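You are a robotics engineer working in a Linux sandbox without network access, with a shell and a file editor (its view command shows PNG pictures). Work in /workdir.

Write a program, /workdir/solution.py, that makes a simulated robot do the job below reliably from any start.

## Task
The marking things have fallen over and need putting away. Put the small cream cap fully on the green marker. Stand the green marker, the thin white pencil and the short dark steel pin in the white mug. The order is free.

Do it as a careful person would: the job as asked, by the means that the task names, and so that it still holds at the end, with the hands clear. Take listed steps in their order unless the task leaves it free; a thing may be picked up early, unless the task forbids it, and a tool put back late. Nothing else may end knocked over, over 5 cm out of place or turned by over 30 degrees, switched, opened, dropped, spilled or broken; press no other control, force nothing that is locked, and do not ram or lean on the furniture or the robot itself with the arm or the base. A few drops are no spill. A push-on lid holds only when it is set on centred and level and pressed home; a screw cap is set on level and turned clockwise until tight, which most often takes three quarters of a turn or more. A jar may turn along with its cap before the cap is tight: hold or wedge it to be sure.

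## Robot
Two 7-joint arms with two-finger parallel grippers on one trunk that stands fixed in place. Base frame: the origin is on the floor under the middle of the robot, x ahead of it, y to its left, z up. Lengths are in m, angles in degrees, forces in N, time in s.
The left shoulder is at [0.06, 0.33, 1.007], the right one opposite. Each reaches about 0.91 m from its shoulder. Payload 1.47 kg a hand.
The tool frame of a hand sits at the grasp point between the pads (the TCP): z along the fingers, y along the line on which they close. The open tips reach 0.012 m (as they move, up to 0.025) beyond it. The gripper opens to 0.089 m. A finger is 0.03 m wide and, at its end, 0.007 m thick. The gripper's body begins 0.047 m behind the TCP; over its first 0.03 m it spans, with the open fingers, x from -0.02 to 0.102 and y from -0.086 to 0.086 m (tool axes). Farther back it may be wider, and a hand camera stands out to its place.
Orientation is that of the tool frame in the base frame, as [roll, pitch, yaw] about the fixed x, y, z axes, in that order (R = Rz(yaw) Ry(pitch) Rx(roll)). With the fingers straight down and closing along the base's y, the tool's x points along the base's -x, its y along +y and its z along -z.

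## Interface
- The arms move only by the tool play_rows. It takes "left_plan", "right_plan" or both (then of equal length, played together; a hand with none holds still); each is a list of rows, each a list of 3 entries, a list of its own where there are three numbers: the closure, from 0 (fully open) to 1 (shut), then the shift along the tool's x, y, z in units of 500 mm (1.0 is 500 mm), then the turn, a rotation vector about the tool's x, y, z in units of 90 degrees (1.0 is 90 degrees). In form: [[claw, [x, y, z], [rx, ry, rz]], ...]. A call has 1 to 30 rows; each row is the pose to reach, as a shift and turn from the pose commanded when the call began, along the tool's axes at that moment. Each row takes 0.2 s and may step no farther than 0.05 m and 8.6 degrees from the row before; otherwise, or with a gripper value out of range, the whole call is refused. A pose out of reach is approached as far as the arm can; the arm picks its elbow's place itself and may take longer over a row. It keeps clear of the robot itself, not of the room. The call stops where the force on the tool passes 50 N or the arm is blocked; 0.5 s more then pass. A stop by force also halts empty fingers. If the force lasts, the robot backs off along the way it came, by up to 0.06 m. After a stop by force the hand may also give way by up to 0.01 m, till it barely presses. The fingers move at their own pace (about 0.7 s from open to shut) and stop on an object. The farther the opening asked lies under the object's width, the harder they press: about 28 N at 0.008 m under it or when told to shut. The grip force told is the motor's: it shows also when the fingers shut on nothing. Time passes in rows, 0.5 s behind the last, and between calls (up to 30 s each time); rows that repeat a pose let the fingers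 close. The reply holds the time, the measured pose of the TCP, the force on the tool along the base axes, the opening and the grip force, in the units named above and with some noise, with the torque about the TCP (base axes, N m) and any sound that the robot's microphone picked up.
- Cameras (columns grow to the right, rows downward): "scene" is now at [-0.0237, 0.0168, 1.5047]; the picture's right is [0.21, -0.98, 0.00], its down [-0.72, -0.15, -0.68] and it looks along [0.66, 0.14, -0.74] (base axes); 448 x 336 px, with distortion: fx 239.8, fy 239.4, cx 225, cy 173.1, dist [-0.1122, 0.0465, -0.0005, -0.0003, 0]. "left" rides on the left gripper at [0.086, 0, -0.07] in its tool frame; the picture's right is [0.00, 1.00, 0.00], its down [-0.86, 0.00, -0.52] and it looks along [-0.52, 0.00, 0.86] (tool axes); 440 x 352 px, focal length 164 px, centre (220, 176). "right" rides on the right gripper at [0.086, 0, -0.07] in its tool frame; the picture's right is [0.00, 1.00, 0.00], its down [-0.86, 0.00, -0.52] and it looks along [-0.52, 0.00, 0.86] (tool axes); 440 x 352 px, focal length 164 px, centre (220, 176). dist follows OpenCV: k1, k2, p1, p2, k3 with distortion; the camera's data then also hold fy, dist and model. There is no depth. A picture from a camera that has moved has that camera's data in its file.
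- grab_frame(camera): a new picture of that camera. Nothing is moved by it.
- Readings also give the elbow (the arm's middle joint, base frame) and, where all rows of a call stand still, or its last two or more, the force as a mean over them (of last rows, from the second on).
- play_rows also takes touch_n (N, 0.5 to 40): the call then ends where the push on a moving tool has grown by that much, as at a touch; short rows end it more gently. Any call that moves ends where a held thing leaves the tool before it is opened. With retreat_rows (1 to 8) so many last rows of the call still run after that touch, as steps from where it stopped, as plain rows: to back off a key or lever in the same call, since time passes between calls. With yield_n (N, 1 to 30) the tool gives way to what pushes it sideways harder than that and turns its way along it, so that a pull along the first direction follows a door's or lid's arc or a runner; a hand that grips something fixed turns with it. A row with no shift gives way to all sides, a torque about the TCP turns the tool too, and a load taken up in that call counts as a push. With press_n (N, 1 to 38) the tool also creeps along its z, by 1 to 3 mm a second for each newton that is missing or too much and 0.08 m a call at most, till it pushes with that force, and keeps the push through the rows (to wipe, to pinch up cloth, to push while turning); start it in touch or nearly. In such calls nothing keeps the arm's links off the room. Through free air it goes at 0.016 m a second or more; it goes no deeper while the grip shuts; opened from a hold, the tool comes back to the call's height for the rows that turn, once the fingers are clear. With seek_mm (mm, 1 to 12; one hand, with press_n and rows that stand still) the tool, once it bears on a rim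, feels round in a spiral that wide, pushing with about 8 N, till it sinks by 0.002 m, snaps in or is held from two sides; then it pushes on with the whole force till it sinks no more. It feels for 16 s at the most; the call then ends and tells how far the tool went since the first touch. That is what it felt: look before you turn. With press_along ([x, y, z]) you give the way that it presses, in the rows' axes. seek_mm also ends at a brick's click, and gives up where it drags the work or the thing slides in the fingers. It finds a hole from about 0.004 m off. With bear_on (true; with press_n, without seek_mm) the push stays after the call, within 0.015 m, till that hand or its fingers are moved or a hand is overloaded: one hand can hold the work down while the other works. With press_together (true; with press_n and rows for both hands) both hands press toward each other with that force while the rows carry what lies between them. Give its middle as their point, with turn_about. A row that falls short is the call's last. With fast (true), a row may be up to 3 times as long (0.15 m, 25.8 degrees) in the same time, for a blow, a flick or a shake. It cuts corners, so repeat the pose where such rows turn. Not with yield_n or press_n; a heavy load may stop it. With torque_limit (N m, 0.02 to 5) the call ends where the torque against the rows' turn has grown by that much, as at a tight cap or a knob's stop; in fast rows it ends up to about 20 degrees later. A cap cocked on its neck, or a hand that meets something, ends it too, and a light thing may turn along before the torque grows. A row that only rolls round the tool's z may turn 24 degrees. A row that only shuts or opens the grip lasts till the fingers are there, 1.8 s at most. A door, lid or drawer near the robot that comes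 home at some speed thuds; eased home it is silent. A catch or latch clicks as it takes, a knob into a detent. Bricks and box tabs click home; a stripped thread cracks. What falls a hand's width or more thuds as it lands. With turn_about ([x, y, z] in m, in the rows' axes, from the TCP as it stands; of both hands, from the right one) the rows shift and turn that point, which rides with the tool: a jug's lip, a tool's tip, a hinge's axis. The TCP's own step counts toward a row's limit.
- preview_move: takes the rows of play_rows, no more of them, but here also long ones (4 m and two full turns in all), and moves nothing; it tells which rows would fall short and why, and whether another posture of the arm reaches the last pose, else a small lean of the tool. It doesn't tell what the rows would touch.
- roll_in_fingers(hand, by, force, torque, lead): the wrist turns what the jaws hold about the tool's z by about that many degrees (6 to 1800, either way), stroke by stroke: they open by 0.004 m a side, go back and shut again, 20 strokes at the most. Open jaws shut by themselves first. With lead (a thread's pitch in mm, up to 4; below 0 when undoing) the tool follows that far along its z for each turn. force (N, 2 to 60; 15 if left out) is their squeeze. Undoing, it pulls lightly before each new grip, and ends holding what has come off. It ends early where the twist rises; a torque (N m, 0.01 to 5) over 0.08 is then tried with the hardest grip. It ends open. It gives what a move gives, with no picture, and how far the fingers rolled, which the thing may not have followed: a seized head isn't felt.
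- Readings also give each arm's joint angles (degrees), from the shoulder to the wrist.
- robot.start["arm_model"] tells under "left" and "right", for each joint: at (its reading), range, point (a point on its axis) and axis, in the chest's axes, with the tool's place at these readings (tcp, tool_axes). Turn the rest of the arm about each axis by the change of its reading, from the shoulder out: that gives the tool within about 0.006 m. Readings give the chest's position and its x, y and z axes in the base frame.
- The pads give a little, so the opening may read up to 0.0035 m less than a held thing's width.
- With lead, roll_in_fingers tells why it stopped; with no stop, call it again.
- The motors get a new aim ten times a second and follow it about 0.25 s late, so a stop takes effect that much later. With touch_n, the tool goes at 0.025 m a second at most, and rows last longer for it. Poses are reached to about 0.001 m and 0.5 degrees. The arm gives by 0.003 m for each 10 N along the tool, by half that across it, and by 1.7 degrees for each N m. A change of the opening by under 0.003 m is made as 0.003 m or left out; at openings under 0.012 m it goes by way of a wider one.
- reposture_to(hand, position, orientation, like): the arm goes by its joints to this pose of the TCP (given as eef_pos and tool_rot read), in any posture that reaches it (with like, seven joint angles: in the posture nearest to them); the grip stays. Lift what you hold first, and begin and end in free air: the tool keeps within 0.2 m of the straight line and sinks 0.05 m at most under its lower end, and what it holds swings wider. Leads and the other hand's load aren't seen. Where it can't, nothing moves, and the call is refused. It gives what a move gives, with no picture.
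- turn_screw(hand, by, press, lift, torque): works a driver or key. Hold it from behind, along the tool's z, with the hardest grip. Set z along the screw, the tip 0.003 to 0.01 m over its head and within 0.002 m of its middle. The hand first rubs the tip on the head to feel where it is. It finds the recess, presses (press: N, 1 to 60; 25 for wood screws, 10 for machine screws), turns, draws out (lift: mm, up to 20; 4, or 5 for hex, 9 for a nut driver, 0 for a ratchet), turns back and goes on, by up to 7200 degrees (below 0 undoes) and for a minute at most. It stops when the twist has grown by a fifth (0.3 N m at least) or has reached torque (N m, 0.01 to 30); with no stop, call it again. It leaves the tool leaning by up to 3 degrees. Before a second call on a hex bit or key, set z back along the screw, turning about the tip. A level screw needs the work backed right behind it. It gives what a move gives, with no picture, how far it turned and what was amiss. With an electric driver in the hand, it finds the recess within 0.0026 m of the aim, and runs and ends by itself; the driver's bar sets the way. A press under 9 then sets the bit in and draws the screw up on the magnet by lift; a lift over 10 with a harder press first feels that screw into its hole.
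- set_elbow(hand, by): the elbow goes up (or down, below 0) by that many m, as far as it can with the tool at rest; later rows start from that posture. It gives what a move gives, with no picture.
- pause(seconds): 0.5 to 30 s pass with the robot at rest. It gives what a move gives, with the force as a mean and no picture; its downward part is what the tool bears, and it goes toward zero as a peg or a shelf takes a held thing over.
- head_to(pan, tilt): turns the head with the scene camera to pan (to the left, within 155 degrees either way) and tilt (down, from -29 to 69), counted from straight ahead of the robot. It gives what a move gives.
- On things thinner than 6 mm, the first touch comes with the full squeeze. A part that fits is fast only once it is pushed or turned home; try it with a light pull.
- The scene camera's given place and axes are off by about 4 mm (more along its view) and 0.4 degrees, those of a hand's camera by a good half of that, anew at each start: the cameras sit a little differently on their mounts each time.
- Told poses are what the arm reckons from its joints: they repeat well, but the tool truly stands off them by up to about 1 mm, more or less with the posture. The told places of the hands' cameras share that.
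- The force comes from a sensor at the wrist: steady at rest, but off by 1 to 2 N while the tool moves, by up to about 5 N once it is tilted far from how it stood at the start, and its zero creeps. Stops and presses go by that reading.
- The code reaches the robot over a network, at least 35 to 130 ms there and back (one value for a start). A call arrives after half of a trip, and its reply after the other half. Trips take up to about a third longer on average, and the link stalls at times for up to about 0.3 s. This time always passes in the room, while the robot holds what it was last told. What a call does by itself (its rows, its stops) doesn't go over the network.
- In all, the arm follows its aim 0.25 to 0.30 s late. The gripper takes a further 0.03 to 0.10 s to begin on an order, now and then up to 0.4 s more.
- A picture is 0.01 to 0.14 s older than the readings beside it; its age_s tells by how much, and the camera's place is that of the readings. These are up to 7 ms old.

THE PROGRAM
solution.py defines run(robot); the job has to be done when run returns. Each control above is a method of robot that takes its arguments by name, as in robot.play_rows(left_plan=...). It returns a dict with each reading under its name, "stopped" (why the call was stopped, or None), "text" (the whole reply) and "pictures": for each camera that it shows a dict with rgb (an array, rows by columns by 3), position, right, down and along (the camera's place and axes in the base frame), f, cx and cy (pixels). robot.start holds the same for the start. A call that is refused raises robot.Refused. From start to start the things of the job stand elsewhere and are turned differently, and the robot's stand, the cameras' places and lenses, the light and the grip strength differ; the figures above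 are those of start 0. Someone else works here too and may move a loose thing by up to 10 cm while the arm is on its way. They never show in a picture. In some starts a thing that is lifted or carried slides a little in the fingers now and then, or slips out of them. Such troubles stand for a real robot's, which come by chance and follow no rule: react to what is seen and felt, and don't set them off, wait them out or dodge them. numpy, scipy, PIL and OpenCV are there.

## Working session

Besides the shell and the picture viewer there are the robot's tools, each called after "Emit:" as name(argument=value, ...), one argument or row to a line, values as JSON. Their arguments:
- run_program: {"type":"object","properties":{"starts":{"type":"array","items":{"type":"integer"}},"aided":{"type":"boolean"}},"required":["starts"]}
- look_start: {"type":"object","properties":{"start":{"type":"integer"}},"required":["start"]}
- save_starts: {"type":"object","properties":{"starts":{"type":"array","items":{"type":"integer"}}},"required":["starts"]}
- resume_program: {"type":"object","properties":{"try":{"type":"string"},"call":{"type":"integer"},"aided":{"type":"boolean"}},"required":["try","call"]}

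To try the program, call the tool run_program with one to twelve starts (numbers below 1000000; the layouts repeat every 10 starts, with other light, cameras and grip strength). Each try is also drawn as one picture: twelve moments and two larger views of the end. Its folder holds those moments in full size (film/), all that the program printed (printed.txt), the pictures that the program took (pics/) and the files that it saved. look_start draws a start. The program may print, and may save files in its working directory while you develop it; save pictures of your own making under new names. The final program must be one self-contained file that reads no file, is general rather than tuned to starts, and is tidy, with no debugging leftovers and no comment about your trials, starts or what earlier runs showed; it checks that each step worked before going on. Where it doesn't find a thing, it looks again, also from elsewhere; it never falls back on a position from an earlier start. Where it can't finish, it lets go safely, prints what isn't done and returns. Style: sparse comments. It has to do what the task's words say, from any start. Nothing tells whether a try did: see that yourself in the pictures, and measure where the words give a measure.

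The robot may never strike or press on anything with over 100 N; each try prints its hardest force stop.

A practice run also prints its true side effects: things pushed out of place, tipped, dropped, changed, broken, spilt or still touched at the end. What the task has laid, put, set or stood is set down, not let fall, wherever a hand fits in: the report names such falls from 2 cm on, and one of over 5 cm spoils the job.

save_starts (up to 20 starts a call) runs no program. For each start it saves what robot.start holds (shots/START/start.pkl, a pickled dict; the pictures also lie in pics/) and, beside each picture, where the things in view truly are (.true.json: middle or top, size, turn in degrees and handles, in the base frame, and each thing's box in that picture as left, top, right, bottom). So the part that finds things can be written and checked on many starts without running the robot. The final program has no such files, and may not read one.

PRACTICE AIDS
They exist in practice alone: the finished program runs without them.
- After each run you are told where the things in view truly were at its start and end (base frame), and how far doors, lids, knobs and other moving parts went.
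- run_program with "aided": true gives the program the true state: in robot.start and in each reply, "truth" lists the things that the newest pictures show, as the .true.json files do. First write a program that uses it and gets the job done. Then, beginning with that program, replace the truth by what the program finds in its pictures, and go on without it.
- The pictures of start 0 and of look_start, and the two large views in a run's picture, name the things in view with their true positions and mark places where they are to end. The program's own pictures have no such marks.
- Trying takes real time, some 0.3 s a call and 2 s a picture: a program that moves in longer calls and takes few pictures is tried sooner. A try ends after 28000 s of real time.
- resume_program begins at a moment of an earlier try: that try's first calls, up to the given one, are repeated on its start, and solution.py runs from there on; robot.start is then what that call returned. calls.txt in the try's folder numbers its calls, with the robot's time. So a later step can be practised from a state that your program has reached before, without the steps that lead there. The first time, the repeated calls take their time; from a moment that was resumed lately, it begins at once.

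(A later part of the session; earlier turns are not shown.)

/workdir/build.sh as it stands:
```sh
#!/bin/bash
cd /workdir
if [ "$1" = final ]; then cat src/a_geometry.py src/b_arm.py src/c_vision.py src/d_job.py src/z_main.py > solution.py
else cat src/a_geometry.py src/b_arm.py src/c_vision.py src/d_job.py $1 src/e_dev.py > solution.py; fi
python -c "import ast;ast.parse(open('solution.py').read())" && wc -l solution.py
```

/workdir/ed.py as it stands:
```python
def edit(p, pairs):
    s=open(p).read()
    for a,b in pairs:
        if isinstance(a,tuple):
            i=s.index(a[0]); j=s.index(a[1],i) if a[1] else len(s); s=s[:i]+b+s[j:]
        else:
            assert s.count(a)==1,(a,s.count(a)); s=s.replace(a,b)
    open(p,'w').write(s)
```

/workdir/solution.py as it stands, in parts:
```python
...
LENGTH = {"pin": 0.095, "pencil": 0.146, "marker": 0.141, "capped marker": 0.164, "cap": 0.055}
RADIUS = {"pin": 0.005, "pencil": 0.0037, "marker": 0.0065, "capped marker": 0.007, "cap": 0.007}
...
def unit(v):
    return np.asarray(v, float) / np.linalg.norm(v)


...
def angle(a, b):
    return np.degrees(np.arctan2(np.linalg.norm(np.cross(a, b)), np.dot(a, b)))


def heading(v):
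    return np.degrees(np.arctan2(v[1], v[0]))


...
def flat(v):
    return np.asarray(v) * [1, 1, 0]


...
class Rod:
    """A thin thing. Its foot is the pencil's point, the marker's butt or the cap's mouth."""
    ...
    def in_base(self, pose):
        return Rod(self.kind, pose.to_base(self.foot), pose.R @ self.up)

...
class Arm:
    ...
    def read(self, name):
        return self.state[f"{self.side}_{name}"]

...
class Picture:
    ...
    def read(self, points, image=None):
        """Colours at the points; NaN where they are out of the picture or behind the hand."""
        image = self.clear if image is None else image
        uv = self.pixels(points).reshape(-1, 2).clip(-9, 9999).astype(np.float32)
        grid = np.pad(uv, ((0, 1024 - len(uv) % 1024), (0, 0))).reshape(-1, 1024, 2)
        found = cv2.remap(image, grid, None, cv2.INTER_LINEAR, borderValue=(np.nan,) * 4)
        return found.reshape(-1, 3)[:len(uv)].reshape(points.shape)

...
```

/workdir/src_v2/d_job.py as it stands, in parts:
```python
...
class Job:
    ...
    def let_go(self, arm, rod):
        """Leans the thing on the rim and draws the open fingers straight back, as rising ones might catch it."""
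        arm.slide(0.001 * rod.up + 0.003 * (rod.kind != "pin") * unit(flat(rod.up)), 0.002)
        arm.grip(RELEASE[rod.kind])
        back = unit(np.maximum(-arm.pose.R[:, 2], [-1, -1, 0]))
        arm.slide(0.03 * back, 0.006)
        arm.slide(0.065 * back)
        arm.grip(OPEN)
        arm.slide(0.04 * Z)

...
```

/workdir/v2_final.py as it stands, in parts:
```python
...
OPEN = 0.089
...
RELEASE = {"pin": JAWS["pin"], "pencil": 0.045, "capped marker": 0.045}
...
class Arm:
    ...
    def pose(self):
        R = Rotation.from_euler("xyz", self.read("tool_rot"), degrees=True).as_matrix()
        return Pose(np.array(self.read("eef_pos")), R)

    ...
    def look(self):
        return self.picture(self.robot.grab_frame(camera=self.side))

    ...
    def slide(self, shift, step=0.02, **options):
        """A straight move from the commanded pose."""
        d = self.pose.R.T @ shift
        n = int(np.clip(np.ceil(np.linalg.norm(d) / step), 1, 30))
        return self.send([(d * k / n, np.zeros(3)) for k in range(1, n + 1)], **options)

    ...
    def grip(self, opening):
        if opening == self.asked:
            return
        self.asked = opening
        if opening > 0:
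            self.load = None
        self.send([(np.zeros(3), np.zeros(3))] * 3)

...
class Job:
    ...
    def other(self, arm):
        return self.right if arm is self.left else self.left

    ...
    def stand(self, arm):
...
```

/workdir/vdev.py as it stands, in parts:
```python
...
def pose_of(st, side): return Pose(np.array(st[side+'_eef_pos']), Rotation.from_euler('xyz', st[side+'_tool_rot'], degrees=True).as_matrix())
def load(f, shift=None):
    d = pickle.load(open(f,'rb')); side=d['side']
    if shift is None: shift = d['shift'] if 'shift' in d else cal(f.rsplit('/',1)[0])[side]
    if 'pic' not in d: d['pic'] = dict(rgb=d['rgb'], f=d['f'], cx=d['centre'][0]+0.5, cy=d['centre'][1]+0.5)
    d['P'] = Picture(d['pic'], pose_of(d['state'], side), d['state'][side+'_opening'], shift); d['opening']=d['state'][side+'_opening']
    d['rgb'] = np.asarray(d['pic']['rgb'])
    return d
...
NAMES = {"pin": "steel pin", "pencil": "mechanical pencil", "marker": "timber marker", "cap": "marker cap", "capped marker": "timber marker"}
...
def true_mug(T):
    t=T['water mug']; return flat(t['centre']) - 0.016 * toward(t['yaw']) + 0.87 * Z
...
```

```bash
cd /workdir && for r in 051_start247 051_start249 052_start251 052_start257; do echo == $r; awk '/done cap_marker/{f=1} f' runs/$r/log.txt | grep -E "MOVED|find_in_mug|lower|newcomer|done stand|in hand|choose_grasp|SETBACK" | awk '!s[$0]++' | cut -c1-175 | tail -32; done
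```

```text
== 051_start247
[97] fit_newcomer stand pin 0.96 dfoot [-0.  -0.   0.1] dang 0.0
[101] done lower -0.5
[103] MOVED steel pin [0.738, 0.024, 0.921] -> [0.739, 0.027, 0.921] yaw -41.0 -41.0 tilt 15 19 let_go stand
[109] find_in_mug stand pin n=2 0.72 lean 23 true 19
[109] done stand 
[109] done choose_grasp pencil left pencil interim True cost 1.40 yaw -0
[112] done choose_grasp pencil left pencil interim True cost 1.15 yaw -1
[118] done lower -0.3
[122] in hand mechanical pencil left [-1.4  1.2 23.4] model [-0.4  0.  22.3] tilt 90 exp 90 op 0.0076
[125] done lower 0.2
[127] done choose_grasp pencil left pencil interim False cost 0.34 yaw -60
[129] done choose_grasp pencil left pencil interim False cost 0.34 yaw -60
[134] done lower -0.8
[138] in hand mechanical pencil left [-46.8  -0.3  23.1] model [-47.1   0.   22.3] tilt 90 exp 90 op 0.0096
[147] fit_newcomer stand pencil 0.91 dfoot [ 0.  -0.   4.2] dang 1.5
[149] done lower -1.3
[157] find_in_mug stand pencil n=2 0.67 lean 8 true 7
[157] done stand 
[157] done choose_grasp capped marker left capped marker interim False cost 0.34 yaw -0
[170] done choose_grasp capped marker left capped marker interim False cost 0.34 yaw -1
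[177] done lower -1.3
[181] in hand timber marker left [-48.8   0.4  18.2] model None tilt 89 exp 90 op 0.0144
[187] fit_newcomer stand capped marker 0.84 dfoot [0.1 0.  5.6] dang 2.6
[189] fit_newcomer stand capped marker 0.82 dfoot [-0.1 -0.  -3.1] dang 1.1
[192] done lower -2.1
[193] MOVED mechanical pencil [0.746, -0.028, 0.946] -> [0.743, -0.031, 0.946] yaw -146.0 -146.0 tilt 7 7 let_go stand
[194] MOVED timber marker [0.713, -0.027, 0.945] -> [0.732, -0.014, 0.931] yaw -132.0 172.0 tilt 8 41 let_go stand
[194] MOVED mechanical pencil [0.743, -0.031, 0.946] -> [0.744, 0.003, 0.928] yaw -146.0 95.0 tilt 7 42 let_go stand
[200] find_in_mug stand capped marker n=2 0.64 lean 39 true 41
[200] done stand 
[209] find_in_mug look_in_mug pencil n=3 0.66 lean 41 true 42
[209] find_in_mug look_in_mug capped marker n=3 0.63 lean 39 true 41
== 051_start249
[84] done choose_grasp pin left pin interim False cost 0.53 yaw -180
[87] done choose_grasp pin left pin interim False cost 0.53 yaw -180
[93] done lower -0.9
[97] in hand steel pin left [-43.8  -0.4  20.6] model [-43.4   0.   20.7] tilt 90 exp 90 op 0.01
[104] fit_newcomer stand pin 0.86 dfoot [ 0. -0. -1.] dang 0.7
[108] done lower 1.2
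[110] MOVED steel pin [0.632, -0.214, 0.922] -> [0.634, -0.217, 0.921] yaw 33.0 32.0 tilt 165 162 let_go stand
[116] find_in_mug stand pin n=2 0.60 lean 23 true 162
[116] done stand 
[116] done choose_grasp pencil right pencil interim False cost 0.21 yaw -0
[128] done choose_grasp pencil right pencil interim False cost 0.21 yaw -0
[135] done lower -0.5
[139] in hand mechanical pencil right [-45.8  -0.4  23.2] model [-46.5   0.   22.4] tilt 90 exp 90 op 0.0092
[145] fit_newcomer stand pencil 0.55 dfoot [ 0.  -0.  -0.1] dang 0.0
[148] done lower -0.5
[149] MOVED steel pin [0.634, -0.217, 0.921] -> [0.634, -0.214, 0.921] yaw 32.0 31.0 tilt 162 162 let_go stand
[156] find_in_mug stand pencil n=2 0.49 lean 8 true 7
[156] done stand 
[156] done choose_grasp capped marker right capped marker interim False cost 0.23 yaw 0
[159] done choose_grasp capped marker right capped marker interim False cost 0.23 yaw -1
[166] done lower -0.8
[170] in hand timber marker right [-48.6   0.5  18.6] model None tilt 89 exp 90 op 0.0149
[176] fit_newcomer stand capped marker 0.93 dfoot [0.  0.  3.9] dang 1.8
[179] done lower -1.8
[181] MOVED timber marker [0.618, -0.16, 0.946] -> [0.603, -0.176, 0.94] yaw -28.0 -56.0 tilt 7 26 let_go stand
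[182] MOVED timber marker [0.603, -0.176, 0.94] -> [0.608, -0.189, 0.932] yaw -56.0 -72.0 tilt 26 39 let_go stand
[182] MOVED mechanical pencil [0.651, -0.167, 0.946] -> [0.621, -0.168, 0.931] yaw -45.0 -35.0 tilt 7 39 let_go stand
[187] find_in_mug stand capped marker n=2 0.37 lean 38 true 39
[187] done stand 
[196] find_in_mug look_in_mug pencil n=3 0.71 lean 37 true 39
[196] find_in_mug look_in_mug capped marker n=3 0.42 lean 38 true 39
== 052_start251
[188] in hand steel pin left [-21.6  16.2  87.3] model [-43.6   0.   20.8] tilt 90 exp 87 op 0.0
[188] SETBACK stand the pin slipped out of the left hand
[204] done choose_grasp pin left pin interim False cost 0.52 yaw -148
[206] done choose_grasp pin left pin interim False cost 0.52 yaw -148
[213] done lower -1.1
[217] in hand steel pin left [-43.1  -0.4  20.4] model [-44.2   0.   20.5] tilt 90 exp 90 op 0.0104
[223] fit_newcomer stand pin 0.96 dfoot [-0.  0.  1.] dang 0.3
[227] done lower -0.2
[229] MOVED steel pin [0.756, -0.05, 0.921] -> [0.758, -0.053, 0.921] yaw -34.0 -34.0 tilt 165 162 let_go stand
[235] find_in_mug stand pin n=2 0.72 lean 23 true 162
[235] done stand 
[235] done choose_grasp pencil left pencil interim False cost 0.43 yaw -0
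[238] done choose_grasp pencil left pencil interim False cost 0.43 yaw -0
[243] done lower -1.0
[247] in hand mechanical pencil left [-48.2   0.1  22.6] model [-48.    0.   22.3] tilt 90 exp 90 op 0.0093
[253] fit_newcomer stand pencil 0.86 dfoot [0.  0.  0.3] dang 0.2
[257] done lower -0.6
[259] MOVED mechanical pencil [0.735, -0.064, 0.947] -> [0.716, -0.039, 0.939] yaw -152.0 -137.0 tilt 6 28 let_go stand
[260] MOVED mechanical pencil [0.716, -0.039, 0.939] -> [0.726, -0.035, 0.929] yaw -137.0 -122.0 tilt 28 41 let_go stand
[265] find_in_mug stand pencil n=2 0.87 lean 40 true 41
[265] done stand 
[265] done choose_grasp capped marker left capped marker interim False cost 0.42 yaw 1
[268] done choose_grasp capped marker left capped marker interim False cost 0.42 yaw 0
[273] done lower -1.3
[277] in hand timber marker left [-49.7   0.4  18.2] model None tilt 89 exp 90 op 0.0145
[278] in hand timber marker left [-49.3   0.3  24.7] model None tilt 32 exp 37 op 0.0145
[285] fit_newcomer stand capped marker 0.89 dfoot [ 0.3 -0.  14.3] dang 4.1
[287] MOVED timber marker [0.771, -0.023, 1.056] -> [0.748, -0.015, 0.932] yaw -137.0 164.0 tilt 7 40 g travel
[288] SETBACK stand the capped marker slipped out of the left hand
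[312] find_in_mug look_in_mug capped marker n=3 0.57 lean 37 true 40
[319] find_in_mug look_in_mug capped marker n=3 0.56 lean 37 true 40
[319] find_in_mug look_in_mug pencil n=3 0.93 lean 40 true 41
== 052_start257
[84] done choose_grasp pin right pin interim False cost 0.44 yaw 0
[87] done choose_grasp pin right pin interim False cost 0.44 yaw 0
[94] done lower -1.9
[98] in hand steel pin right [-43.2   0.3  21.6] model [-43.4   0.   21.1] tilt 90 exp 90 op 0.0099
[105] fit_newcomer stand pin 0.94 dfoot [0.  0.  1.7] dang 1.0
[108] done lower 0.9
[110] MOVED steel pin [0.738, 0.024, 0.921] -> [0.74, 0.027, 0.921] yaw -40.0 -41.0 tilt 15 19 let_go stand
[116] find_in_mug stand pin n=2 0.63 lean 16 true 19
[116] done stand 
[116] done choose_grasp pencil left pencil interim True cost 1.41 yaw -0
[119] done choose_grasp pencil left pencil interim True cost 1.17 yaw -0
[124] done lower 0.0
[128] in hand mechanical pencil left [-0.3 -0.1 23.8] model [ 0.3  0.  22.1] tilt 90 exp 90 op 0.0079
[131] done lower -0.0
[133] done choose_grasp pencil left pencil interim False cost 0.34 yaw -60
[135] done choose_grasp pencil left pencil interim False cost 0.34 yaw -60
[142] done lower -1.0
[146] in hand mechanical pencil left [-47.1   0.5  23.3] model [-46.7   0.   22. ] tilt 90 exp 90 op 0.0092
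[152] MOVED mechanical pencil [0.738, -0.025, 1.058] -> [0.724, -0.023, 0.939] yaw -146.0 -133.0 tilt 7 27 g travel
[153] SETBACK stand the pencil slipped out of the left hand
[177] find_in_mug look_in_mug pencil n=3 0.87 lean 31 true 27
[177] done choose_grasp capped marker left capped marker interim False cost 0.33 yaw -0
[179] done choose_grasp capped marker left capped marker interim False cost 0.33 yaw -1
[186] done lower -1.6
[190] in hand timber marker left [-50.3   0.2  19.5] model None tilt 89 exp 90 op 0.0145
[196] fit_newcomer stand capped marker 0.88 dfoot [ 0.  -0.   1.3] dang 0.6
[198] done lower -1.6
[200] MOVED timber marker [0.75, -0.016, 0.945] -> [0.753, -0.014, 0.945] yaw -132.0 -132.0 tilt 6 7 let_go stand
[206] find_in_mug stand capped marker n=2 0.48 lean 7 true 7
[206] done stand 
[215] find_in_mug look_in_mug capped marker n=3 0.48 lean 9 true 7
[215] find_in_mug look_in_mug pencil n=3 0.90 lean 31 true 27
```

```bash
cd /workdir && cat > /tmp/ws.py <<'E'
import sys,re,os; sys.path.insert(0,'/workdir'); os.chdir('/workdir')
from vdev import *
out=[]
for run in sorted(glob.glob('runs/0[345]*_start*')):
    if not os.path.exists(run+'/log.txt'): continue
    src=open(run+'/solution.py').read()
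    if 'LEAN = {"pin": 15, "pencil": 7, "capped marker": 7}' not in src or '"pencil": 0.045' not in src: continue
    fs=sorted(glob.glob(run+'/p*_stand.pkl')); ds=[pickle.load(open(f,'rb')) for f in fs]
    for a,b in zip(ds,ds[1:]):
        if a['loads'] and not b['loads'] and b['k']-a['k']<16:
            (side,(kind,foot,up)),=a['loads'].items()
            if kind=='pin' or not b['truth']: continue
            P=pose_of(a['state'],side); rod=Rod(kind,foot,up).in_base(P); T=b['truth']; t=T[NAMES[kind]]
            lean=unit(flat(rod.up)); rel=heading(np.array([lean@unit(flat(P.R[:,2])),lean@np.cross(Z,unit(flat(P.R[:,2]))),0]))
            mug=true_mug(a['truth']); c=np.array(a['truth'][NAMES[kind]]['centre']); L=LENGTH['marker' if kind!='pencil' else kind]
            ft=c-rod.up*L/2-mug; ft=ft-rod.up*(ft[2]-0.004)/rod.up[2]
            rim=ft+rod.up*0.076/rod.up[2]
            gap=(0.038-RADIUS[kind]-np.linalg.norm(flat(rim)))*1000
            off=(angle(flat(rim),lean))*np.sign(np.cross(flat(rim),lean)[2])
            dm=np.linalg.norm(true_mug(T)-mug)*1000
            out.append((kind,t['tilt'],run[5:],side,rel,a['truth'][NAMES[kind]]['tilt'],gap,off,dm,np.linalg.norm(flat(ft))*1000, T['mechanical pencil']['tilt'],a['truth']['mechanical pencil']['tilt']))
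print(len(out))
for kind in('pencil','capped marker'):
    o=[x for x in out if x[0]==kind]; w=[x for x in o if x[1]>14]
    print(kind,len(o),'wide',len(w))
    for x in w: print('  %d %s %s rel %.0f tilt0 %d gap %.1f off %.0f mugmove %.1f foot %.0f pencil %d/%d'%x[1:])
    g=np.array([x[4:10] for x in o if x[1]<=14]); print('  good: rel hist',np.histogram(np.abs(g[:,0]),[0,20,45,70,110,135,160,181])[0],'gap',np.percentile(g[:,2],[10,50,90]).round(1),'off',np.percentile(np.abs(g[:,3]),[50,90]).round(),'mug',np.percentile(g[:,4],[50,90]).round(1))
print('pencil knocked', [x[2] for x in out if x[0]!='pencil' and x[11]<15 and x[10]>15])
E
python /tmp/ws.py
```

```text
81
pencil 41 wide 2
  42 040_start66 left rel -34 tilt0 7 gap 15.2 off 4 mugmove 24.0 foot 10 pencil 42/7
  41 052_start251 left rel -39 tilt0 6 gap 15.1 off 6 mugmove 0.8 foot 10 pencil 41/6
  good: rel hist [19 17  3  0  0  0  0] gap [12.6 14.3 16.1] off [3. 8.] mug [2.  4.1]
capped marker 40 wide 4
  31 040_start69 right rel 55 tilt0 6 gap 14.5 off 9 mugmove 2.5 foot 7 pencil 43/8
  41 045_start3030 left rel -27 tilt0 6 gap 13.3 off -4 mugmove 1.2 foot 8 pencil 7/7
  41 051_start247 left rel -65 tilt0 8 gap 13.7 off -1 mugmove 2.1 foot 8 pencil 42/7
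  39 051_start249 right rel 55 tilt0 7 gap 13.6 off 6 mugmove 2.5 foot 8 pencil 39/7
  good: rel hist [ 2  8 24  2  0  0  0] gap [13.1 15.1 17.8] off [ 4. 15.] mug [0.  2.3]
pencil knocked ['040_start69', '051_start247', '051_start249']
```

```bash
cd /workdir && cat res.sh; ls runs/051_start247/ck* runs/051_start249/ck* runs/052_start251/ck* runs/045_start3030/ck* runs/040_start69/ck* | grep stand; grep -n "lean\|LEAN" src_v1/*.py | head; cat rel.sh
```

```text
#!/bin/bash
# res.sh RUN CKFILE extra.py
(echo -n "CK = "; cat runs/$1/$2; echo; cat $3) > /tmp/extra.py; ./build.sh /tmp/extra.py
runs/040_start69/ck185_stand.txt
runs/040_start69/ck224_stand.txt
runs/040_start69/ck254_stand.txt
runs/040_start69/ck286_stand.txt
runs/045_start3030/ck096_stand.txt
runs/045_start3030/ck125_stand.txt
runs/045_start3030/ck155_stand.txt
runs/045_start3030/ck187_stand.txt
runs/051_start247/ck090_stand.txt
runs/051_start247/ck138_stand.txt
runs/051_start247/ck181_stand.txt
runs/051_start249/ck097_stand.txt
runs/051_start249/ck139_stand.txt
runs/051_start249/ck170_stand.txt
runs/052_start251/ck128_stand.txt
runs/052_start251/ck159_stand.txt
runs/052_start251/ck187_stand.txt
runs/052_start251/ck217_stand.txt
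runs/052_start251/ck247_stand.txt
runs/052_start251/ck277_stand.txt
src_v1/d_job.py:26:        """Distance to the space round the mug that its handle or what leans in it may take up."""
src_v1/d_job.py:163:        """Ways to set the held thing down in the mug so that it leans steeply against the rim."""
src_v1/d_job.py:165:        lean = LEAN[load.kind]
src_v1/d_job.py:167:        out = MUG_INNER - RADIUS[load.kind] - GAP[load.kind] - depth * np.tan(np.radians(lean))
src_v1/d_job.py:170:            up = turn(Z, side) @ turn(Y, lean) @ Z
src_v1/e_aided.py:3:LEAN = {"pin": float(rng.choice([12, 19])), "pencil": float(rng.choice([5, 8, 11])), "capped marker": float(rng.choice([5, 8, 11]))}
src_v1/e_aided.py:24:        print(LEAN, GAP)
src_v1/e_aided.py:61:        print('FINAL', LEAN, GAP, {k: (v['tilt'], v['foot_top_z']) for k, v in self.T().items()})
#!/bin/bash
for r in runs/$1_start*; do echo "== $r"; grep -E "fit_newcomer stand|done lower|find_in_mug|MOVED|SETBACK|REFUSED|thud|force|interim True|END" $r/log.txt | awk '/fit_newcomer/{k=$4; d=$0; sub(/.*dfoot/,"",d); sc=$(NF>0?5:5); if(k=="capped")sc=$6; f=1; next} /done lower/{if(f) printf "%s %s %s lower %s\n", k, sc, d, $4; f=0; next} {sub(/yaw.*tilt/,"tilt"); gsub(/mechanical |timber |steel |water /,""); print "     ", $0}' | grep -v -E "MOVED pin.*tilt (1[0-9]|16[0-9]) (1[0-9]|2[0-3]|16[0-9]|15[789]) " | cut -c1-175 | head -${2:-24}; done
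```

```bash
cd /workdir && cat > /tmp/g0.py <<'E'
def FAULT(job, spy):
    arm = next(a for a in job.arms if a.load is not None)
    def tilts(tag):
        rep = spy.grab_frame(camera=job.other(arm).side); T = spy.T
        print(tag, {k.split()[-1]: T[k]['tilt'] for k in ('steel pin', 'mechanical pencil', 'timber marker')}, 'mug', T['water mug']['centre'][:2], 'F', np.round(arm.read('wrist_force'), 1), 'op', arm.read('opening'))
    if 'VARIANT' in globals(): VARIANT(job, arm, tilts)
    lg = job.let_go
    def let_go(a, rod):
        tilts('down'); lg(a, rod); tilts('gone')
    job.let_go = let_go
    job.stand(arm)
    for _ in range(3): spy.pause(seconds=30)
    tilts('late')
    return True
E
./res.sh 051_start249 ck170_stand.txt /tmp/g0.py
```

```text
1591 solution.py
```

Emit:
resume_program(
  try="051_start249",
  call=170,
  aided=true,
)

```text
start 249: the program ran to its end; ended at 384 s after 23 calls; force stops 0; side effects: none; picture: runs/057_start249/film.png
truly, at the start (base frame, m): timber marker middle [0.521, 0.109, 0.876], turned -90.0 degrees; water mug middle [0.641, -0.198, 0.91], turned -14.0 degrees; mechanical pencil middle [0.493, -0.011, 0.874], turned -90.0 degrees; steel pin middle [0.498, -0.11, 0.875], turned -90.0 degrees; marker cap middle [0.53, -0.181, 0.897], turned -90.0 degrees
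truly, at the end (base frame, m): timber marker middle [0.606, -0.192, 0.934], turned -70.0 degrees; water mug middle [0.641, -0.194, 0.91], turned -16.0 degrees; mechanical pencil middle [0.646, -0.205, 0.932], turned 1.0 degrees; steel pin middle [0.633, -0.213, 0.921], turned 30.0 degrees; marker cap middle [0.575, -0.214, 0.987], turned -3.0 degrees
down {'pin': 162, 'pencil': 7, 'marker': 7} mug [0.642, -0.196] F [0.1 0.5 1.9] op 0.0149
gone {'pin': 162, 'pencil': 39, 'marker': 36} mug [0.641, -0.194] F [0.  0.4 0.7] op 0.0888
late {'pin': 162, 'pencil': 39, 'marker': 36} mug [0.641, -0.194] F [0.  0.4 0.7] op 0.0888
```

```bash
cd /workdir && cat > /tmp/g1.py <<'E'
def VARIANT(job, arm, tilts):
    spy = job.robot
    def tell(tag):
        job.other(arm).look(); T = spy.T; P = arm.pose
        print(tag, 'op', arm.read('opening'), *[f"{n.split()[-1]} {np.round(P.R.T @ (T[n]['centre'] - P.p) * 1000)} {T[n]['tilt']}" for n in ('timber marker', 'marker cap', 'mechanical pencil')], T['water mug']['centre'][:2], np.round(arm.read('wrist_force'), 1))
    def let_go(a, rod):
        print('R', arm.pose.R.round(2).tolist(), 'up', rod.up.round(2), 'foot', rod.foot.round(3)); tell('0')
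        arm.slide(0.001 * rod.up + 0.003 * unit(flat(rod.up)), 0.002); tell('pushed')
        for w in (0.018, 0.022, 0.028, 0.036, 0.045):
            arm.grip(w); tell(w)
        back = unit(np.maximum(-arm.pose.R[:, 2], [-1, -1, 0]))
        for k in range(3): arm.slide(0.01 * back, 0.006); tell('back')
        arm.slide(0.065 * back); tell('far')
        arm.grip(OPEN); arm.slide(0.04 * Z)
    job.let_go = let_go
E
cat /tmp/g0.py /tmp/g1.py > /tmp/g.py; ./res.sh 051_start249 ck170_stand.txt /tmp/g.py
```

```text
1606 solution.py
```

Emit:
resume_program(
  try="051_start249",
  call=170,
  aided=true,
)

```text
start 249: the program ran to its end; ended at 394 s after 42 calls; force stops 0; side effects: none; picture: runs/058_start249/film.png
truly, at the start (base frame, m): timber marker middle [0.521, 0.109, 0.876], turned -90.0 degrees; water mug middle [0.641, -0.198, 0.91], turned -14.0 degrees; mechanical pencil middle [0.493, -0.011, 0.874], turned -90.0 degrees; steel pin middle [0.498, -0.11, 0.875], turned -90.0 degrees; marker cap middle [0.53, -0.181, 0.897], turned -90.0 degrees
truly, at the end (base frame, m): timber marker middle [0.617, -0.161, 0.945], turned -27.0 degrees; water mug middle [0.641, -0.195, 0.91], turned -15.0 degrees; mechanical pencil middle [0.651, -0.167, 0.946], turned -45.0 degrees; steel pin middle [0.634, -0.213, 0.921], turned 31.0 degrees; marker cap middle [0.614, -0.154, 1.01], turned 49.0 degrees
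down {'pin': 162, 'pencil': 7, 'marker': 7} mug [0.642, -0.196] F [0.  0.4 2.1] op 0.0149
R [[-0.04, 0.77, 0.63], [0.12, -0.63, 0.77], [0.99, 0.1, -0.06]] up [-0.03  0.12  0.99] foot [-0.005  0.019  0.004]
0 op 0.0149 marker [-49.   0.  18.] 7 cap [17.  1. 19.] 7 pencil [-48.  28.  35.] 7 [0.642, -0.196] [0.  0.4 2.1]
pushed op 0.0149 marker [-49.   1.  19.] 7 cap [16.  1. 18.] 7 pencil [-50.  29.  34.] 7 [0.641, -0.195] [0.1 0.2 0.6]
0.018 op 0.0175 marker [-49.  -1.  18.] 7 cap [16. -1. 17.] 7 pencil [-51.  29.  34.] 7 [0.641, -0.195] [0.1 0.4 0.8]
0.022 op 0.0216 marker [-49.  -1.  18.] 7 cap [16. -1. 17.] 7 pencil [-51.  29.  34.] 7 [0.641, -0.195] [0.1 0.3 0.7]
0.028 op 0.0275 marker [-49.  -1.  18.] 7 cap [16. -1. 17.] 7 pencil [-51.  29.  34.] 7 [0.641, -0.195] [0.1 0.4 0.6]
0.036 op 0.0356 marker [-49.  -1.  18.] 7 cap [16. -1. 17.] 7 pencil [-51.  29.  34.] 7 [0.641, -0.195] [0.  0.4 0.9]
0.045 op 0.0448 marker [-49.  -1.  18.] 7 cap [16. -1. 17.] 7 pencil [-51.  29.  34.] 7 [0.641, -0.195] [0.1 0.5 0.8]
back op 0.0448 marker [-49.  -1.  28.] 7 cap [17. -1. 27.] 7 pencil [-50.  29.  44.] 7 [0.641, -0.195] [-0.2  0.5  0.8]
back op 0.0448 marker [-50.  -1.  37.] 7 cap [15. -1. 36.] 7 pencil [-51.  30.  54.] 7 [0.641, -0.195] [0.  0.4 0.8]
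back op 0.0448 marker [-50.  -1.  47.] 7 cap [16. -1. 46.] 7 pencil [-51.  29.  64.] 7 [0.641, -0.195] [0.1 0.5 0.7]
far op 0.0448 marker [-50.  -2. 112.] 7 cap [ 16.  -1. 111.] 7 pencil [-51.  29. 129.] 7 [0.641, -0.195] [0.1 0.4 0.7]
gone {'pin': 162, 'pencil': 7, 'marker': 7} mug [0.641, -0.195] F [0.1 0.5 0.7] op 0.0888
late {'pin': 162, 'pencil': 7, 'marker': 7} mug [0.641, -0.195] F [0.1 0.5 0.7] op 0.0888
```

```bash
cd /workdir && python - <<'E'
from ed import edit
edit('src/d_job.py', [
('''        arm.grip(RELEASE[rod.kind])
        back =''', '''        arm.grip(arm.read("opening") + 0.004)  # a sudden release would flick it
        arm.grip(RELEASE[rod.kind])
        back ='''),
])
E
./res.sh 051_start249 ck170_stand.txt /tmp/g0.py
```

```text
1592 solution.py
```

Emit:
resume_program(
  try="051_start249",
  call=170,
  aided=true,
)

```text
start 249: the program ran to its end; ended at 387 s after 26 calls; force stops 0; side effects: none; picture: runs/059_start249/film.png
truly, at the start (base frame, m): timber marker middle [0.521, 0.109, 0.876], turned -90.0 degrees; water mug middle [0.641, -0.198, 0.91], turned -14.0 degrees; mechanical pencil middle [0.493, -0.011, 0.874], turned -90.0 degrees; steel pin middle [0.498, -0.11, 0.875], turned -90.0 degrees; marker cap middle [0.53, -0.181, 0.897], turned -90.0 degrees
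truly, at the end (base frame, m): timber marker middle [0.617, -0.161, 0.945], turned -27.0 degrees; water mug middle [0.641, -0.195, 0.91], turned -16.0 degrees; mechanical pencil middle [0.651, -0.167, 0.946], turned -46.0 degrees; steel pin middle [0.634, -0.213, 0.921], turned 30.0 degrees; marker cap middle [0.614, -0.154, 1.01], turned 49.0 degrees
down {'pin': 162, 'pencil': 7, 'marker': 7} mug [0.642, -0.196] F [0.  0.4 1.7] op 0.0149
gone {'pin': 162, 'pencil': 7, 'marker': 7} mug [0.641, -0.195] F [0.2 0.5 0.8] op 0.0888
late {'pin': 162, 'pencil': 7, 'marker': 7} mug [0.641, -0.195] F [0.2 0.5 0.8] op 0.0888
```

```bash
cd /workdir && ./res.sh 051_start247 ck181_stand.txt /tmp/g0.py
```

```text
1592 solution.py
```

Emit:
resume_program(
  try="051_start247",
  call=181,
  aided=true,
)

```text
start 247: the program ran to its end; ended at 417 s after 27 calls; force stops 0; side effects: none; picture: runs/060_start247/film.png
truly, at the start (base frame, m): timber marker middle [0.571, 0.159, 0.876], turned -90.0 degrees; water mug middle [0.741, 0.015, 0.91], turned 37.0 degrees; mechanical pencil middle [0.543, 0.039, 0.874], turned -90.0 degrees; steel pin middle [0.547, -0.06, 0.875], turned -90.0 degrees; marker cap middle [0.58, -0.131, 0.897], turned -90.0 degrees
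truly, at the end (base frame, m): timber marker middle [0.735, -0.012, 0.931], turned 141.0 degrees; water mug middle [0.739, 0.009, 0.91], turned 40.0 degrees; mechanical pencil middle [0.747, -0.001, 0.929], turned 140.0 degrees; steel pin middle [0.737, 0.021, 0.921], turned -39.0 degrees; marker cap middle [0.765, -0.043, 0.98], turned 123.0 degrees; pale end board middle [0.733, 0.385, 0.879], turned -128.0 degrees
down {'pin': 19, 'pencil': 7, 'marker': 8} mug [0.741, 0.012] F [0.7 0.3 0.9] op 0.0144
gone {'pin': 19, 'pencil': 41, 'marker': 42} mug [0.739, 0.009] F [0.3 0.2 0.1] op 0.0884
late {'pin': 19, 'pencil': 41, 'marker': 42} mug [0.739, 0.009] F [0.3 0.2 0.1] op 0.0884
```

```bash
cd /workdir && ./res.sh 052_start251 ck247_stand.txt /tmp/g0.py
```

```text
1592 solution.py
```

Emit:
resume_program(
  try="052_start251",
  call=247,
  aided=true,
)

```text
start 251: the program ran to its end; ended at 540 s after 24 calls; force stops 0; side effects: none; picture: runs/061_start251/film.png
truly, at the start (base frame, m): timber marker middle [0.571, 0.209, 0.876], turned -90.0 degrees; water mug middle [0.734, -0.041, 0.91], turned -142.0 degrees; mechanical pencil middle [0.543, 0.089, 0.874], turned -90.0 degrees; steel pin middle [0.548, -0.01, 0.875], turned -90.0 degrees; marker cap middle [0.58, -0.081, 0.897], turned -90.0 degrees
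truly, at the end (base frame, m): timber marker middle [0.548, 0.154, 0.877], turned -90.0 degrees; water mug middle [0.734, -0.041, 0.91], turned -142.0 degrees; mechanical pencil middle [0.726, -0.034, 0.929], turned -113.0 degrees; steel pin middle [0.758, -0.053, 0.921], turned -34.0 degrees; marker cap middle [0.614, 0.154, 0.878], turned -90.0 degrees; pale end board middle [0.733, 0.435, 0.879], turned -128.0 degrees
down {'pin': 162, 'pencil': 6, 'marker': 89} mug [0.734, -0.041] F [ 0.7 -0.2  0.4] op 0.0093
gone {'pin': 162, 'pencil': 41, 'marker': 89} mug [0.734, -0.041] F [ 0.2  0.1 -0.3] op 0.0884
late {'pin': 162, 'pencil': 41, 'marker': 89} mug [0.734, -0.041] F [ 0.2  0.1 -0.3] op 0.0884
```

```bash
cd /workdir && sed -i 's/for w in (0.018, 0.022, 0.028, 0.036, 0.045):/for w in (arm.read("opening") + 0.004, 0.022, 0.03, 0.045):/; s/for k in range(3): arm.slide(0.01 \* back, 0.006)/for k in range(1): arm.slide(0.03 * back, 0.006)/' /tmp/g1.py; cat /tmp/g0.py /tmp/g1.py > /tmp/g.py; ./res.sh 051_start247 ck181_stand.txt /tmp/g.py
```

```text
1607 solution.py
```

Emit:
resume_program(
  try="051_start247",
  call=181,
  aided=true,
)

```text
start 247: the program ran to its end; ended at 420 s after 36 calls; force stops 0; side effects: none; picture: runs/062_start247/film.png
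truly, at the start (base frame, m): timber marker middle [0.571, 0.159, 0.876], turned -90.0 degrees; water mug middle [0.741, 0.015, 0.91], turned 37.0 degrees; mechanical pencil middle [0.543, 0.039, 0.874], turned -90.0 degrees; steel pin middle [0.547, -0.06, 0.875], turned -90.0 degrees; marker cap middle [0.58, -0.131, 0.897], turned -90.0 degrees
truly, at the end (base frame, m): timber marker middle [0.715, -0.028, 0.944], turned -133.0 degrees; water mug middle [0.74, 0.01, 0.91], turned 39.0 degrees; mechanical pencil middle [0.743, -0.031, 0.946], turned -146.0 degrees; steel pin middle [0.738, 0.022, 0.921], turned -39.0 degrees; marker cap middle [0.714, -0.039, 1.009], turned -147.0 degrees; pale end board middle [0.733, 0.385, 0.879], turned -128.0 degrees
down {'pin': 19, 'pencil': 7, 'marker': 8} mug [0.741, 0.012] F [0.5 0.  0.7] op 0.0144
R [[-0.04, -0.83, 0.56], [-0.14, -0.55, -0.82], [0.99, -0.11, -0.09]] up [-0.06 -0.11  0.99] foot [-0.01  -0.017  0.004]
0 op 0.0144 marker [-48.  -0.  20.] 8 cap [17.  1. 19.] 8 pencil [-47. -23.  40.] 7 [0.741, 0.012] [0.5 0.  0.7]
pushed op 0.0144 marker [-48.  -1.  19.] 8 cap [18.  1. 18.] 8 pencil [-48. -23.  40.] 7 [0.74, 0.01] [ 0.5  0.4 -0.3]
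0.0184 op 0.018 marker [-49.  -1.  22.] 9 cap [17. -1. 24.] 9 pencil [-48. -23.  40.] 7 [0.74, 0.01] [ 0.   0.2 -0.4]
0.022 op 0.022 marker [-49.  -1.  22.] 9 cap [17. -1. 24.] 9 pencil [-48. -23.  40.] 7 [0.74, 0.01] [ 0.1  0.2 -0.3]
0.03 op 0.03 marker [-49.  -1.  22.] 9 cap [17. -1. 24.] 9 pencil [-48. -23.  40.] 7 [0.74, 0.01] [ 0.1  0.1 -0.4]
0.045 op 0.0452 marker [-49.  -1.  22.] 9 cap [17. -1. 24.] 9 pencil [-48. -23.  40.] 7 [0.74, 0.01] [ 0.1  0.1 -0.4]
back op 0.0452 marker [-49.  -0.  52.] 9 cap [17. -0. 54.] 9 pencil [-47. -22.  70.] 7 [0.74, 0.01] [ 0.3  0.1 -0.1]
far op 0.0452 marker [-50.  -1. 115.] 9 cap [ 16.  -1. 118.] 9 pencil [-48. -23. 133.] 7 [0.74, 0.01] [ 0.3  0.1 -0.1]
gone {'pin': 19, 'pencil': 7, 'marker': 9} mug [0.74, 0.01] F [ 0.2 -0.2  0.1] op 0.0888
late {'pin': 19, 'pencil': 7, 'marker': 9} mug [0.74, 0.01] F [ 0.2 -0.2  0.1] op 0.0888
```

```bash
cd /workdir && ./res.sh 052_start251 ck247_stand.txt /tmp/g.py
```

```text
1607 solution.py
```

Emit:
resume_program(
  try="052_start251",
  call=247,
  aided=true,
)

```text
start 251: the program ran to its end; ended at 544 s after 34 calls; force stops 0; side effects: none; picture: runs/063_start251/film.png
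truly, at the start (base frame, m): timber marker middle [0.571, 0.209, 0.876], turned -90.0 degrees; water mug middle [0.734, -0.041, 0.91], turned -142.0 degrees; mechanical pencil middle [0.543, 0.089, 0.874], turned -90.0 degrees; steel pin middle [0.548, -0.01, 0.875], turned -90.0 degrees; marker cap middle [0.58, -0.081, 0.897], turned -90.0 degrees
truly, at the end (base frame, m): timber marker middle [0.548, 0.154, 0.877], turned -90.0 degrees; water mug middle [0.734, -0.042, 0.91], turned -141.0 degrees; mechanical pencil middle [0.731, -0.026, 0.929], turned -127.0 degrees; steel pin middle [0.757, -0.053, 0.921], turned -34.0 degrees; marker cap middle [0.614, 0.154, 0.878], turned -90.0 degrees; pale end board middle [0.733, 0.435, 0.879], turned -128.0 degrees
down {'pin': 162, 'pencil': 6, 'marker': 89} mug [0.734, -0.041] F [ 1.  -0.1  0.5] op 0.0093
R [[-0.03, -0.9, 0.43], [-0.12, -0.42, -0.9], [0.99, -0.08, -0.09]] up [-0.03 -0.12  0.99] foot [-0.006 -0.022  0.004]
0 op 0.0093 marker [-136.   85. -248.] 89 cap [-137.   26. -220.] 89 pencil [-47.  -0.  22.] 6 [0.734, -0.041] [ 1.  -0.1  0.5]
pushed op 0.0093 marker [-138.   84. -250.] 89 cap [-139.   24. -222.] 89 pencil [-48.  -0.  23.] 6 [0.734, -0.042] [ 0.4  0.4 -0.1]
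0.0133 op 0.0133 marker [-136.   84. -251.] 89 cap [-137.   24. -223.] 89 pencil [-49.   1.  20.] 7 [0.734, -0.042] [ 0.2  0.1 -0.4]
0.022 op 0.022 marker [-136.   84. -251.] 89 cap [-137.   24. -223.] 89 pencil [-49.   3.  18.] 8 [0.734, -0.042] [ 0.4 -0.1 -0.4]
0.03 op 0.0299 marker [-136.   84. -251.] 89 cap [-137.   24. -223.] 89 pencil [-49.   6.  17.] 9 [0.734, -0.042] [ 0.5  0.1 -0.5]
0.045 op 0.0452 marker [-136.   84. -251.] 89 cap [-137.   24. -223.] 89 pencil [-51.   9.   8.] 14 [0.734, -0.042] [ 0.1 -0.2 -0.4]
back op 0.0452 marker [-136.   84. -221.] 89 cap [-138.   24. -192.] 89 pencil [-71. -10.  15.] 42 [0.734, -0.042] [ 0.6 -0.3 -0.4]
far op 0.0452 marker [-136.   84. -156.] 89 cap [-137.   24. -127.] 89 pencil [-70.  -9.  80.] 42 [0.734, -0.042] [ 0.2  0.  -0.1]
gone {'pin': 162, 'pencil': 42, 'marker': 89} mug [0.734, -0.042] F [ 0.4  0.1 -0.6] op 0.0887
late {'pin': 162, 'pencil': 42, 'marker': 89} mug [0.734, -0.042] F [ 0.4  0.1 -0.6] op 0.0887
```

```bash
cd /workdir && python - <<'E'
from ed import edit
edit('src/d_job.py', [
('''        arm.grip(arm.read("opening") + 0.004)  # a sudden release would flick it
        arm.grip(RELEASE[rod.kind])
''', '''        for opening in np.geomspace(2 * RADIUS[rod.kind], RELEASE[rod.kind], 5)[1:]:  # slowly, or it may tip over
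            arm.grip(opening)
'''),
])
E
./build.sh /tmp/none.py
```

```text
1577 solution.py
```

Emit:
run_program(
  starts=[280,281,282,283,284,285,286,287,288,289,297,299],
  aided=true,
)

```text
start 280: the program ran to its end; ended at 323 s after 199 calls; force stops 0; side effects: none; picture: runs/064_start280/film.png
truly, at the start (base frame, m): timber marker middle [0.521, 0.159, 0.876], turned -90.0 degrees; water mug middle [0.679, -0.086, 0.91], turned -148.0 degrees; mechanical pencil middle [0.493, 0.039, 0.874], turned -90.0 degrees; steel pin middle [0.497, -0.06, 0.875], turned -90.0 degrees; marker cap middle [0.53, -0.131, 0.897], turned -90.0 degrees
truly, at the end (base frame, m): timber marker middle [0.67, -0.049, 0.945], turned -9.0 degrees; water mug middle [0.678, -0.08, 0.91], turned -148.0 degrees; mechanical pencil middle [0.699, -0.04, 0.947], turned -36.0 degrees; steel pin middle [0.703, -0.093, 0.921], turned 41.0 degrees; pale end board middle [0.683, 0.385, 0.879], turned -128.0 degrees; marker cap middle [0.665, -0.045, 1.01], turned -24.0 degrees

start 281: the program ran to its end; ended at 344 s after 207 calls; force stops 0; side effects: none; picture: runs/064_start281/film.png
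truly, at the start (base frame, m): timber marker middle [0.571, 0.209, 0.876], turned -90.0 degrees; water mug middle [0.734, -0.041, 0.91], turned -142.0 degrees; mechanical pencil middle [0.543, 0.089, 0.874], turned -90.0 degrees; steel pin middle [0.548, -0.01, 0.875], turned -90.0 degrees; marker cap middle [0.58, -0.081, 0.897], turned -90.0 degrees
truly, at the end (base frame, m): timber marker middle [0.729, -0.061, 0.945], turned -139.0 degrees; water mug middle [0.734, -0.045, 0.91], turned -141.0 degrees; mechanical pencil middle [0.761, -0.066, 0.946], turned -150.0 degrees; steel pin middle [0.756, -0.014, 0.921], turned -43.0 degrees; pale end board middle [0.733, 0.435, 0.879], turned -128.0 degrees; marker cap middle [0.724, -0.068, 1.01], turned -155.0 degrees

start 282: the program ran to its end; ended at 310 s after 194 calls; force stops 0; side effects: none; picture: runs/064_start282/film.png
truly, at the start (base frame, m): timber marker middle [0.521, 0.109, 0.876], turned -90.0 degrees; water mug middle [0.691, 0.088, 0.91], turned 169.0 degrees; mechanical pencil middle [0.493, -0.011, 0.874], turned -90.0 degrees; steel pin middle [0.498, -0.11, 0.875], turned -90.0 degrees; marker cap middle [0.53, -0.181, 0.897], turned -90.0 degrees
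truly, at the end (base frame, m): timber marker middle [0.7, 0.05, 0.945], turned -138.0 degrees; water mug middle [0.691, 0.083, 0.91], turned 168.0 degrees; mechanical pencil middle [0.737, 0.07, 0.946], turned -137.0 degrees; steel pin middle [0.718, 0.06, 0.921], turned -163.0 degrees; pale end board middle [0.683, 0.335, 0.879], turned -128.0 degrees; marker cap middle [0.697, 0.043, 1.01], turned -149.0 degrees

start 283: the program ran to its end; ended at 300 s after 187 calls; force stops 0; side effects: none; picture: runs/064_start283/film.png
truly, at the start (base frame, m): timber marker middle [0.571, 0.209, 0.876], turned -90.0 degrees; water mug middle [0.723, 0.044, 0.91], turned 83.0 degrees; mechanical pencil middle [0.543, 0.089, 0.874], turned -90.0 degrees; steel pin middle [0.548, -0.01, 0.875], turned -90.0 degrees; marker cap middle [0.58, -0.081, 0.897], turned -90.0 degrees
truly, at the end (base frame, m): timber marker middle [0.75, 0.019, 0.945], turned -131.0 degrees; water mug middle [0.722, 0.042, 0.91], turned 84.0 degrees; mechanical pencil middle [0.702, -0.002, 0.946], turned -157.0 degrees; steel pin middle [0.731, 0.004, 0.921], turned 44.0 degrees; pale end board middle [0.733, 0.435, 0.879], turned -128.0 degrees

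start 284: the program ran to its end; ended at 302 s after 192 calls; force stops 0; side effects: none; picture: runs/064_start284/film.png
truly, at the start (base frame, m): timber marker middle [0.521, 0.159, 0.876], turned -90.0 degrees; water mug middle [0.687, -0.006, 0.91], turned -157.0 degrees; mechanical pencil middle [0.493, 0.039, 0.874], turned -90.0 degrees; steel pin middle [0.497, -0.06, 0.875], turned -90.0 degrees; marker cap middle [0.53, -0.131, 0.897], turned -90.0 degrees
truly, at the end (base frame, m): timber marker middle [0.686, -0.027, 0.945], turned -139.0 degrees; water mug middle [0.687, -0.006, 0.91], turned -157.0 degrees; mechanical pencil middle [0.719, -0.029, 0.946], turned -148.0 degrees; steel pin middle [0.713, 0.02, 0.921], turned -47.0 degrees; pale end board middle [0.683, 0.385, 0.879], turned -128.0 degrees; marker cap middle [0.681, -0.033, 1.01], turned -154.0 degrees

start 285: the program ran to its end; ended at 341 s after 201 calls; force stops 0; side effects: none; picture: runs/064_start285/film.png
truly, at the start (base frame, m): timber marker middle [0.471, 0.209, 0.876], turned -90.0 degrees; water mug middle [0.587, -0.067, 0.91], turned -50.0 degrees; mechanical pencil middle [0.443, 0.089, 0.874], turned -90.0 degrees; steel pin middle [0.447, -0.01, 0.875], turned -90.0 degrees; marker cap middle [0.48, -0.081, 0.897], turned -90.0 degrees
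truly, at the end (base frame, m): timber marker middle [0.562, -0.085, 0.945], turned 167.0 degrees; water mug middle [0.586, -0.069, 0.91], turned -49.0 degrees; mechanical pencil middle [0.605, -0.074, 0.947], turned -156.0 degrees; steel pin middle [0.581, -0.081, 0.921], turned 87.0 degrees; marker cap middle [0.557, -0.092, 1.01], turned -134.0 degrees; pale end board middle [0.633, 0.435, 0.879], turned -128.0 degrees
the pin has moved; looking again

start 286: the program ran to its end; ended at 324 s after 197 calls; force stops 0; side effects: none; picture: runs/064_start286/film.png
truly, at the start (base frame, m): timber marker middle [0.521, 0.159, 0.876], turned -90.0 degrees; water mug middle [0.659, -0.048, 0.91], turned 91.0 degrees; mechanical pencil middle [0.493, 0.039, 0.874], turned -90.0 degrees; steel pin middle [0.497, -0.06, 0.875], turned -90.0 degrees; marker cap middle [0.53, -0.131, 0.897], turned -90.0 degrees
truly, at the end (base frame, m): timber marker middle [0.642, -0.085, 0.945], turned -139.0 degrees; water mug middle [0.659, -0.044, 0.91], turned 90.0 degrees; mechanical pencil middle [0.667, -0.028, 0.946], turned -34.0 degrees; steel pin middle [0.669, -0.081, 0.921], turned 40.0 degrees; pale end board middle [0.683, 0.385, 0.879], turned -128.0 degrees; marker cap middle [0.637, -0.091, 1.01], turned -153.0 degrees

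start 287: the program ran to its end; ended at 488 s after 269 calls; force stops 0; side effects: none; picture: runs/064_start287/film.png
truly, at the start (base frame, m): timber marker middle [0.571, 0.159, 0.876], turned -90.0 degrees; water mug middle [0.741, 0.015, 0.91], turned 37.0 degrees; mechanical pencil middle [0.543, 0.039, 0.874], turned -90.0 degrees; steel pin middle [0.547, -0.06, 0.875], turned -90.0 degrees; marker cap middle [0.58, -0.131, 0.897], turned -90.0 degrees
truly, at the end (base frame, m): timber marker middle [0.721, -0.023, 0.945], turned -133.0 degrees; water mug middle [0.741, 0.015, 0.91], turned 37.0 degrees; mechanical pencil middle [0.742, 0.006, 0.928], turned -148.0 degrees; steel pin middle [0.739, -0.017, 0.921], turned 48.0 degrees; pale end board middle [0.733, 0.385, 0.879], turned -128.0 degrees
the pin slipped out of the right hand; looking again
the pin slipped out of the right hand; looking again
the pin slipped out of the left hand; looking again

start 288: the program ran to its end; ended at 318 s after 191 calls; force stops 0; side effects: none; picture: runs/064_start288/film.png
truly, at the start (base frame, m): timber marker middle [0.521, 0.159, 0.876], turned -90.0 degrees; water mug middle [0.684, -0.114, 0.91], turned 117.0 degrees; mechanical pencil middle [0.493, 0.039, 0.874], turned -90.0 degrees; steel pin middle [0.497, -0.06, 0.875], turned -90.0 degrees; marker cap middle [0.53, -0.131, 0.897], turned -90.0 degrees
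truly, at the end (base frame, m): timber marker middle [0.723, -0.128, 0.945], turned -28.0 degrees; water mug middle [0.685, -0.113, 0.91], turned 117.0 degrees; mechanical pencil middle [0.691, -0.093, 0.947], turned -35.0 degrees; steel pin middle [0.709, -0.11, 0.921], turned -55.0 degrees; pale end board middle [0.683, 0.385, 0.879], turned -128.0 degrees; marker cap middle [0.731, -0.129, 1.01], turned -42.0 degrees

start 289: the program ran to its end; ended at 320 s after 188 calls; force stops 0; side effects: none; picture: runs/064_start289/film.png
truly, at the start (base frame, m): timber marker middle [0.521, 0.109, 0.876], turned -90.0 degrees; water mug middle [0.641, -0.198, 0.91], turned -14.0 degrees; mechanical pencil middle [0.493, -0.011, 0.874], turned -90.0 degrees; steel pin middle [0.497, -0.11, 0.875], turned -90.0 degrees; marker cap middle [0.53, -0.181, 0.897], turned -90.0 degrees
truly, at the end (base frame, m): timber marker middle [0.657, -0.194, 0.945], turned -28.0 degrees; water mug middle [0.641, -0.197, 0.91], turned -15.0 degrees; mechanical pencil middle [0.65, -0.169, 0.947], turned -47.0 degrees; steel pin middle [0.631, -0.216, 0.921], turned 32.0 degrees; marker cap middle [0.665, -0.194, 1.01], turned 50.0 degrees; pale end board middle [0.683, 0.335, 0.879], turned -128.0 degrees

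start 297: the program ran to its end; ended at 356 s after 218 calls; force stops 0; side effects: none; picture: runs/064_start297/film.png
truly, at the start (base frame, m): timber marker middle [0.571, 0.159, 0.876], turned -90.0 degrees; water mug middle [0.741, 0.015, 0.91], turned 37.0 degrees; mechanical pencil middle [0.543, 0.039, 0.874], turned -90.0 degrees; steel pin middle [0.548, -0.06, 0.875], turned -90.0 degrees
truly, at the end (base frame, m): timber marker middle [0.755, -0.014, 0.945], turned -147.0 degrees; water mug middle [0.741, 0.012, 0.91], turned 38.0 degrees; mechanical pencil middle [0.736, -0.03, 0.947], turned -144.0 degrees; steel pin middle [0.74, 0.024, 0.921], turned -39.0 degrees; pale end board middle [0.733, 0.385, 0.879], turned -128.0 degrees

start 299: the program ran to its end; ended at 374 s after 209 calls; force stops 0; side effects: none; picture: runs/064_start299/film.png
truly, at the start (base frame, m): timber marker middle [0.521, 0.109, 0.876], turned -90.0 degrees; water mug middle [0.641, -0.198, 0.91], turned -14.0 degrees; mechanical pencil middle [0.493, -0.011, 0.874], turned -90.0 degrees; steel pin middle [0.498, -0.11, 0.875], turned -90.0 degrees; marker cap middle [0.53, -0.181, 0.897], turned -90.0 degrees
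truly, at the end (base frame, m): timber marker middle [0.618, -0.161, 0.945], turned -32.0 degrees; water mug middle [0.643, -0.194, 0.91], turned -16.0 degrees; mechanical pencil middle [0.651, -0.165, 0.946], turned -45.0 degrees; steel pin middle [0.635, -0.213, 0.921], turned -179.0 degrees; marker cap middle [0.619, -0.15, 1.009], turned 43.0 degrees; pale end board middle [0.683, 0.335, 0.879], turned -128.0 degrees
the pin has moved; looking again
```

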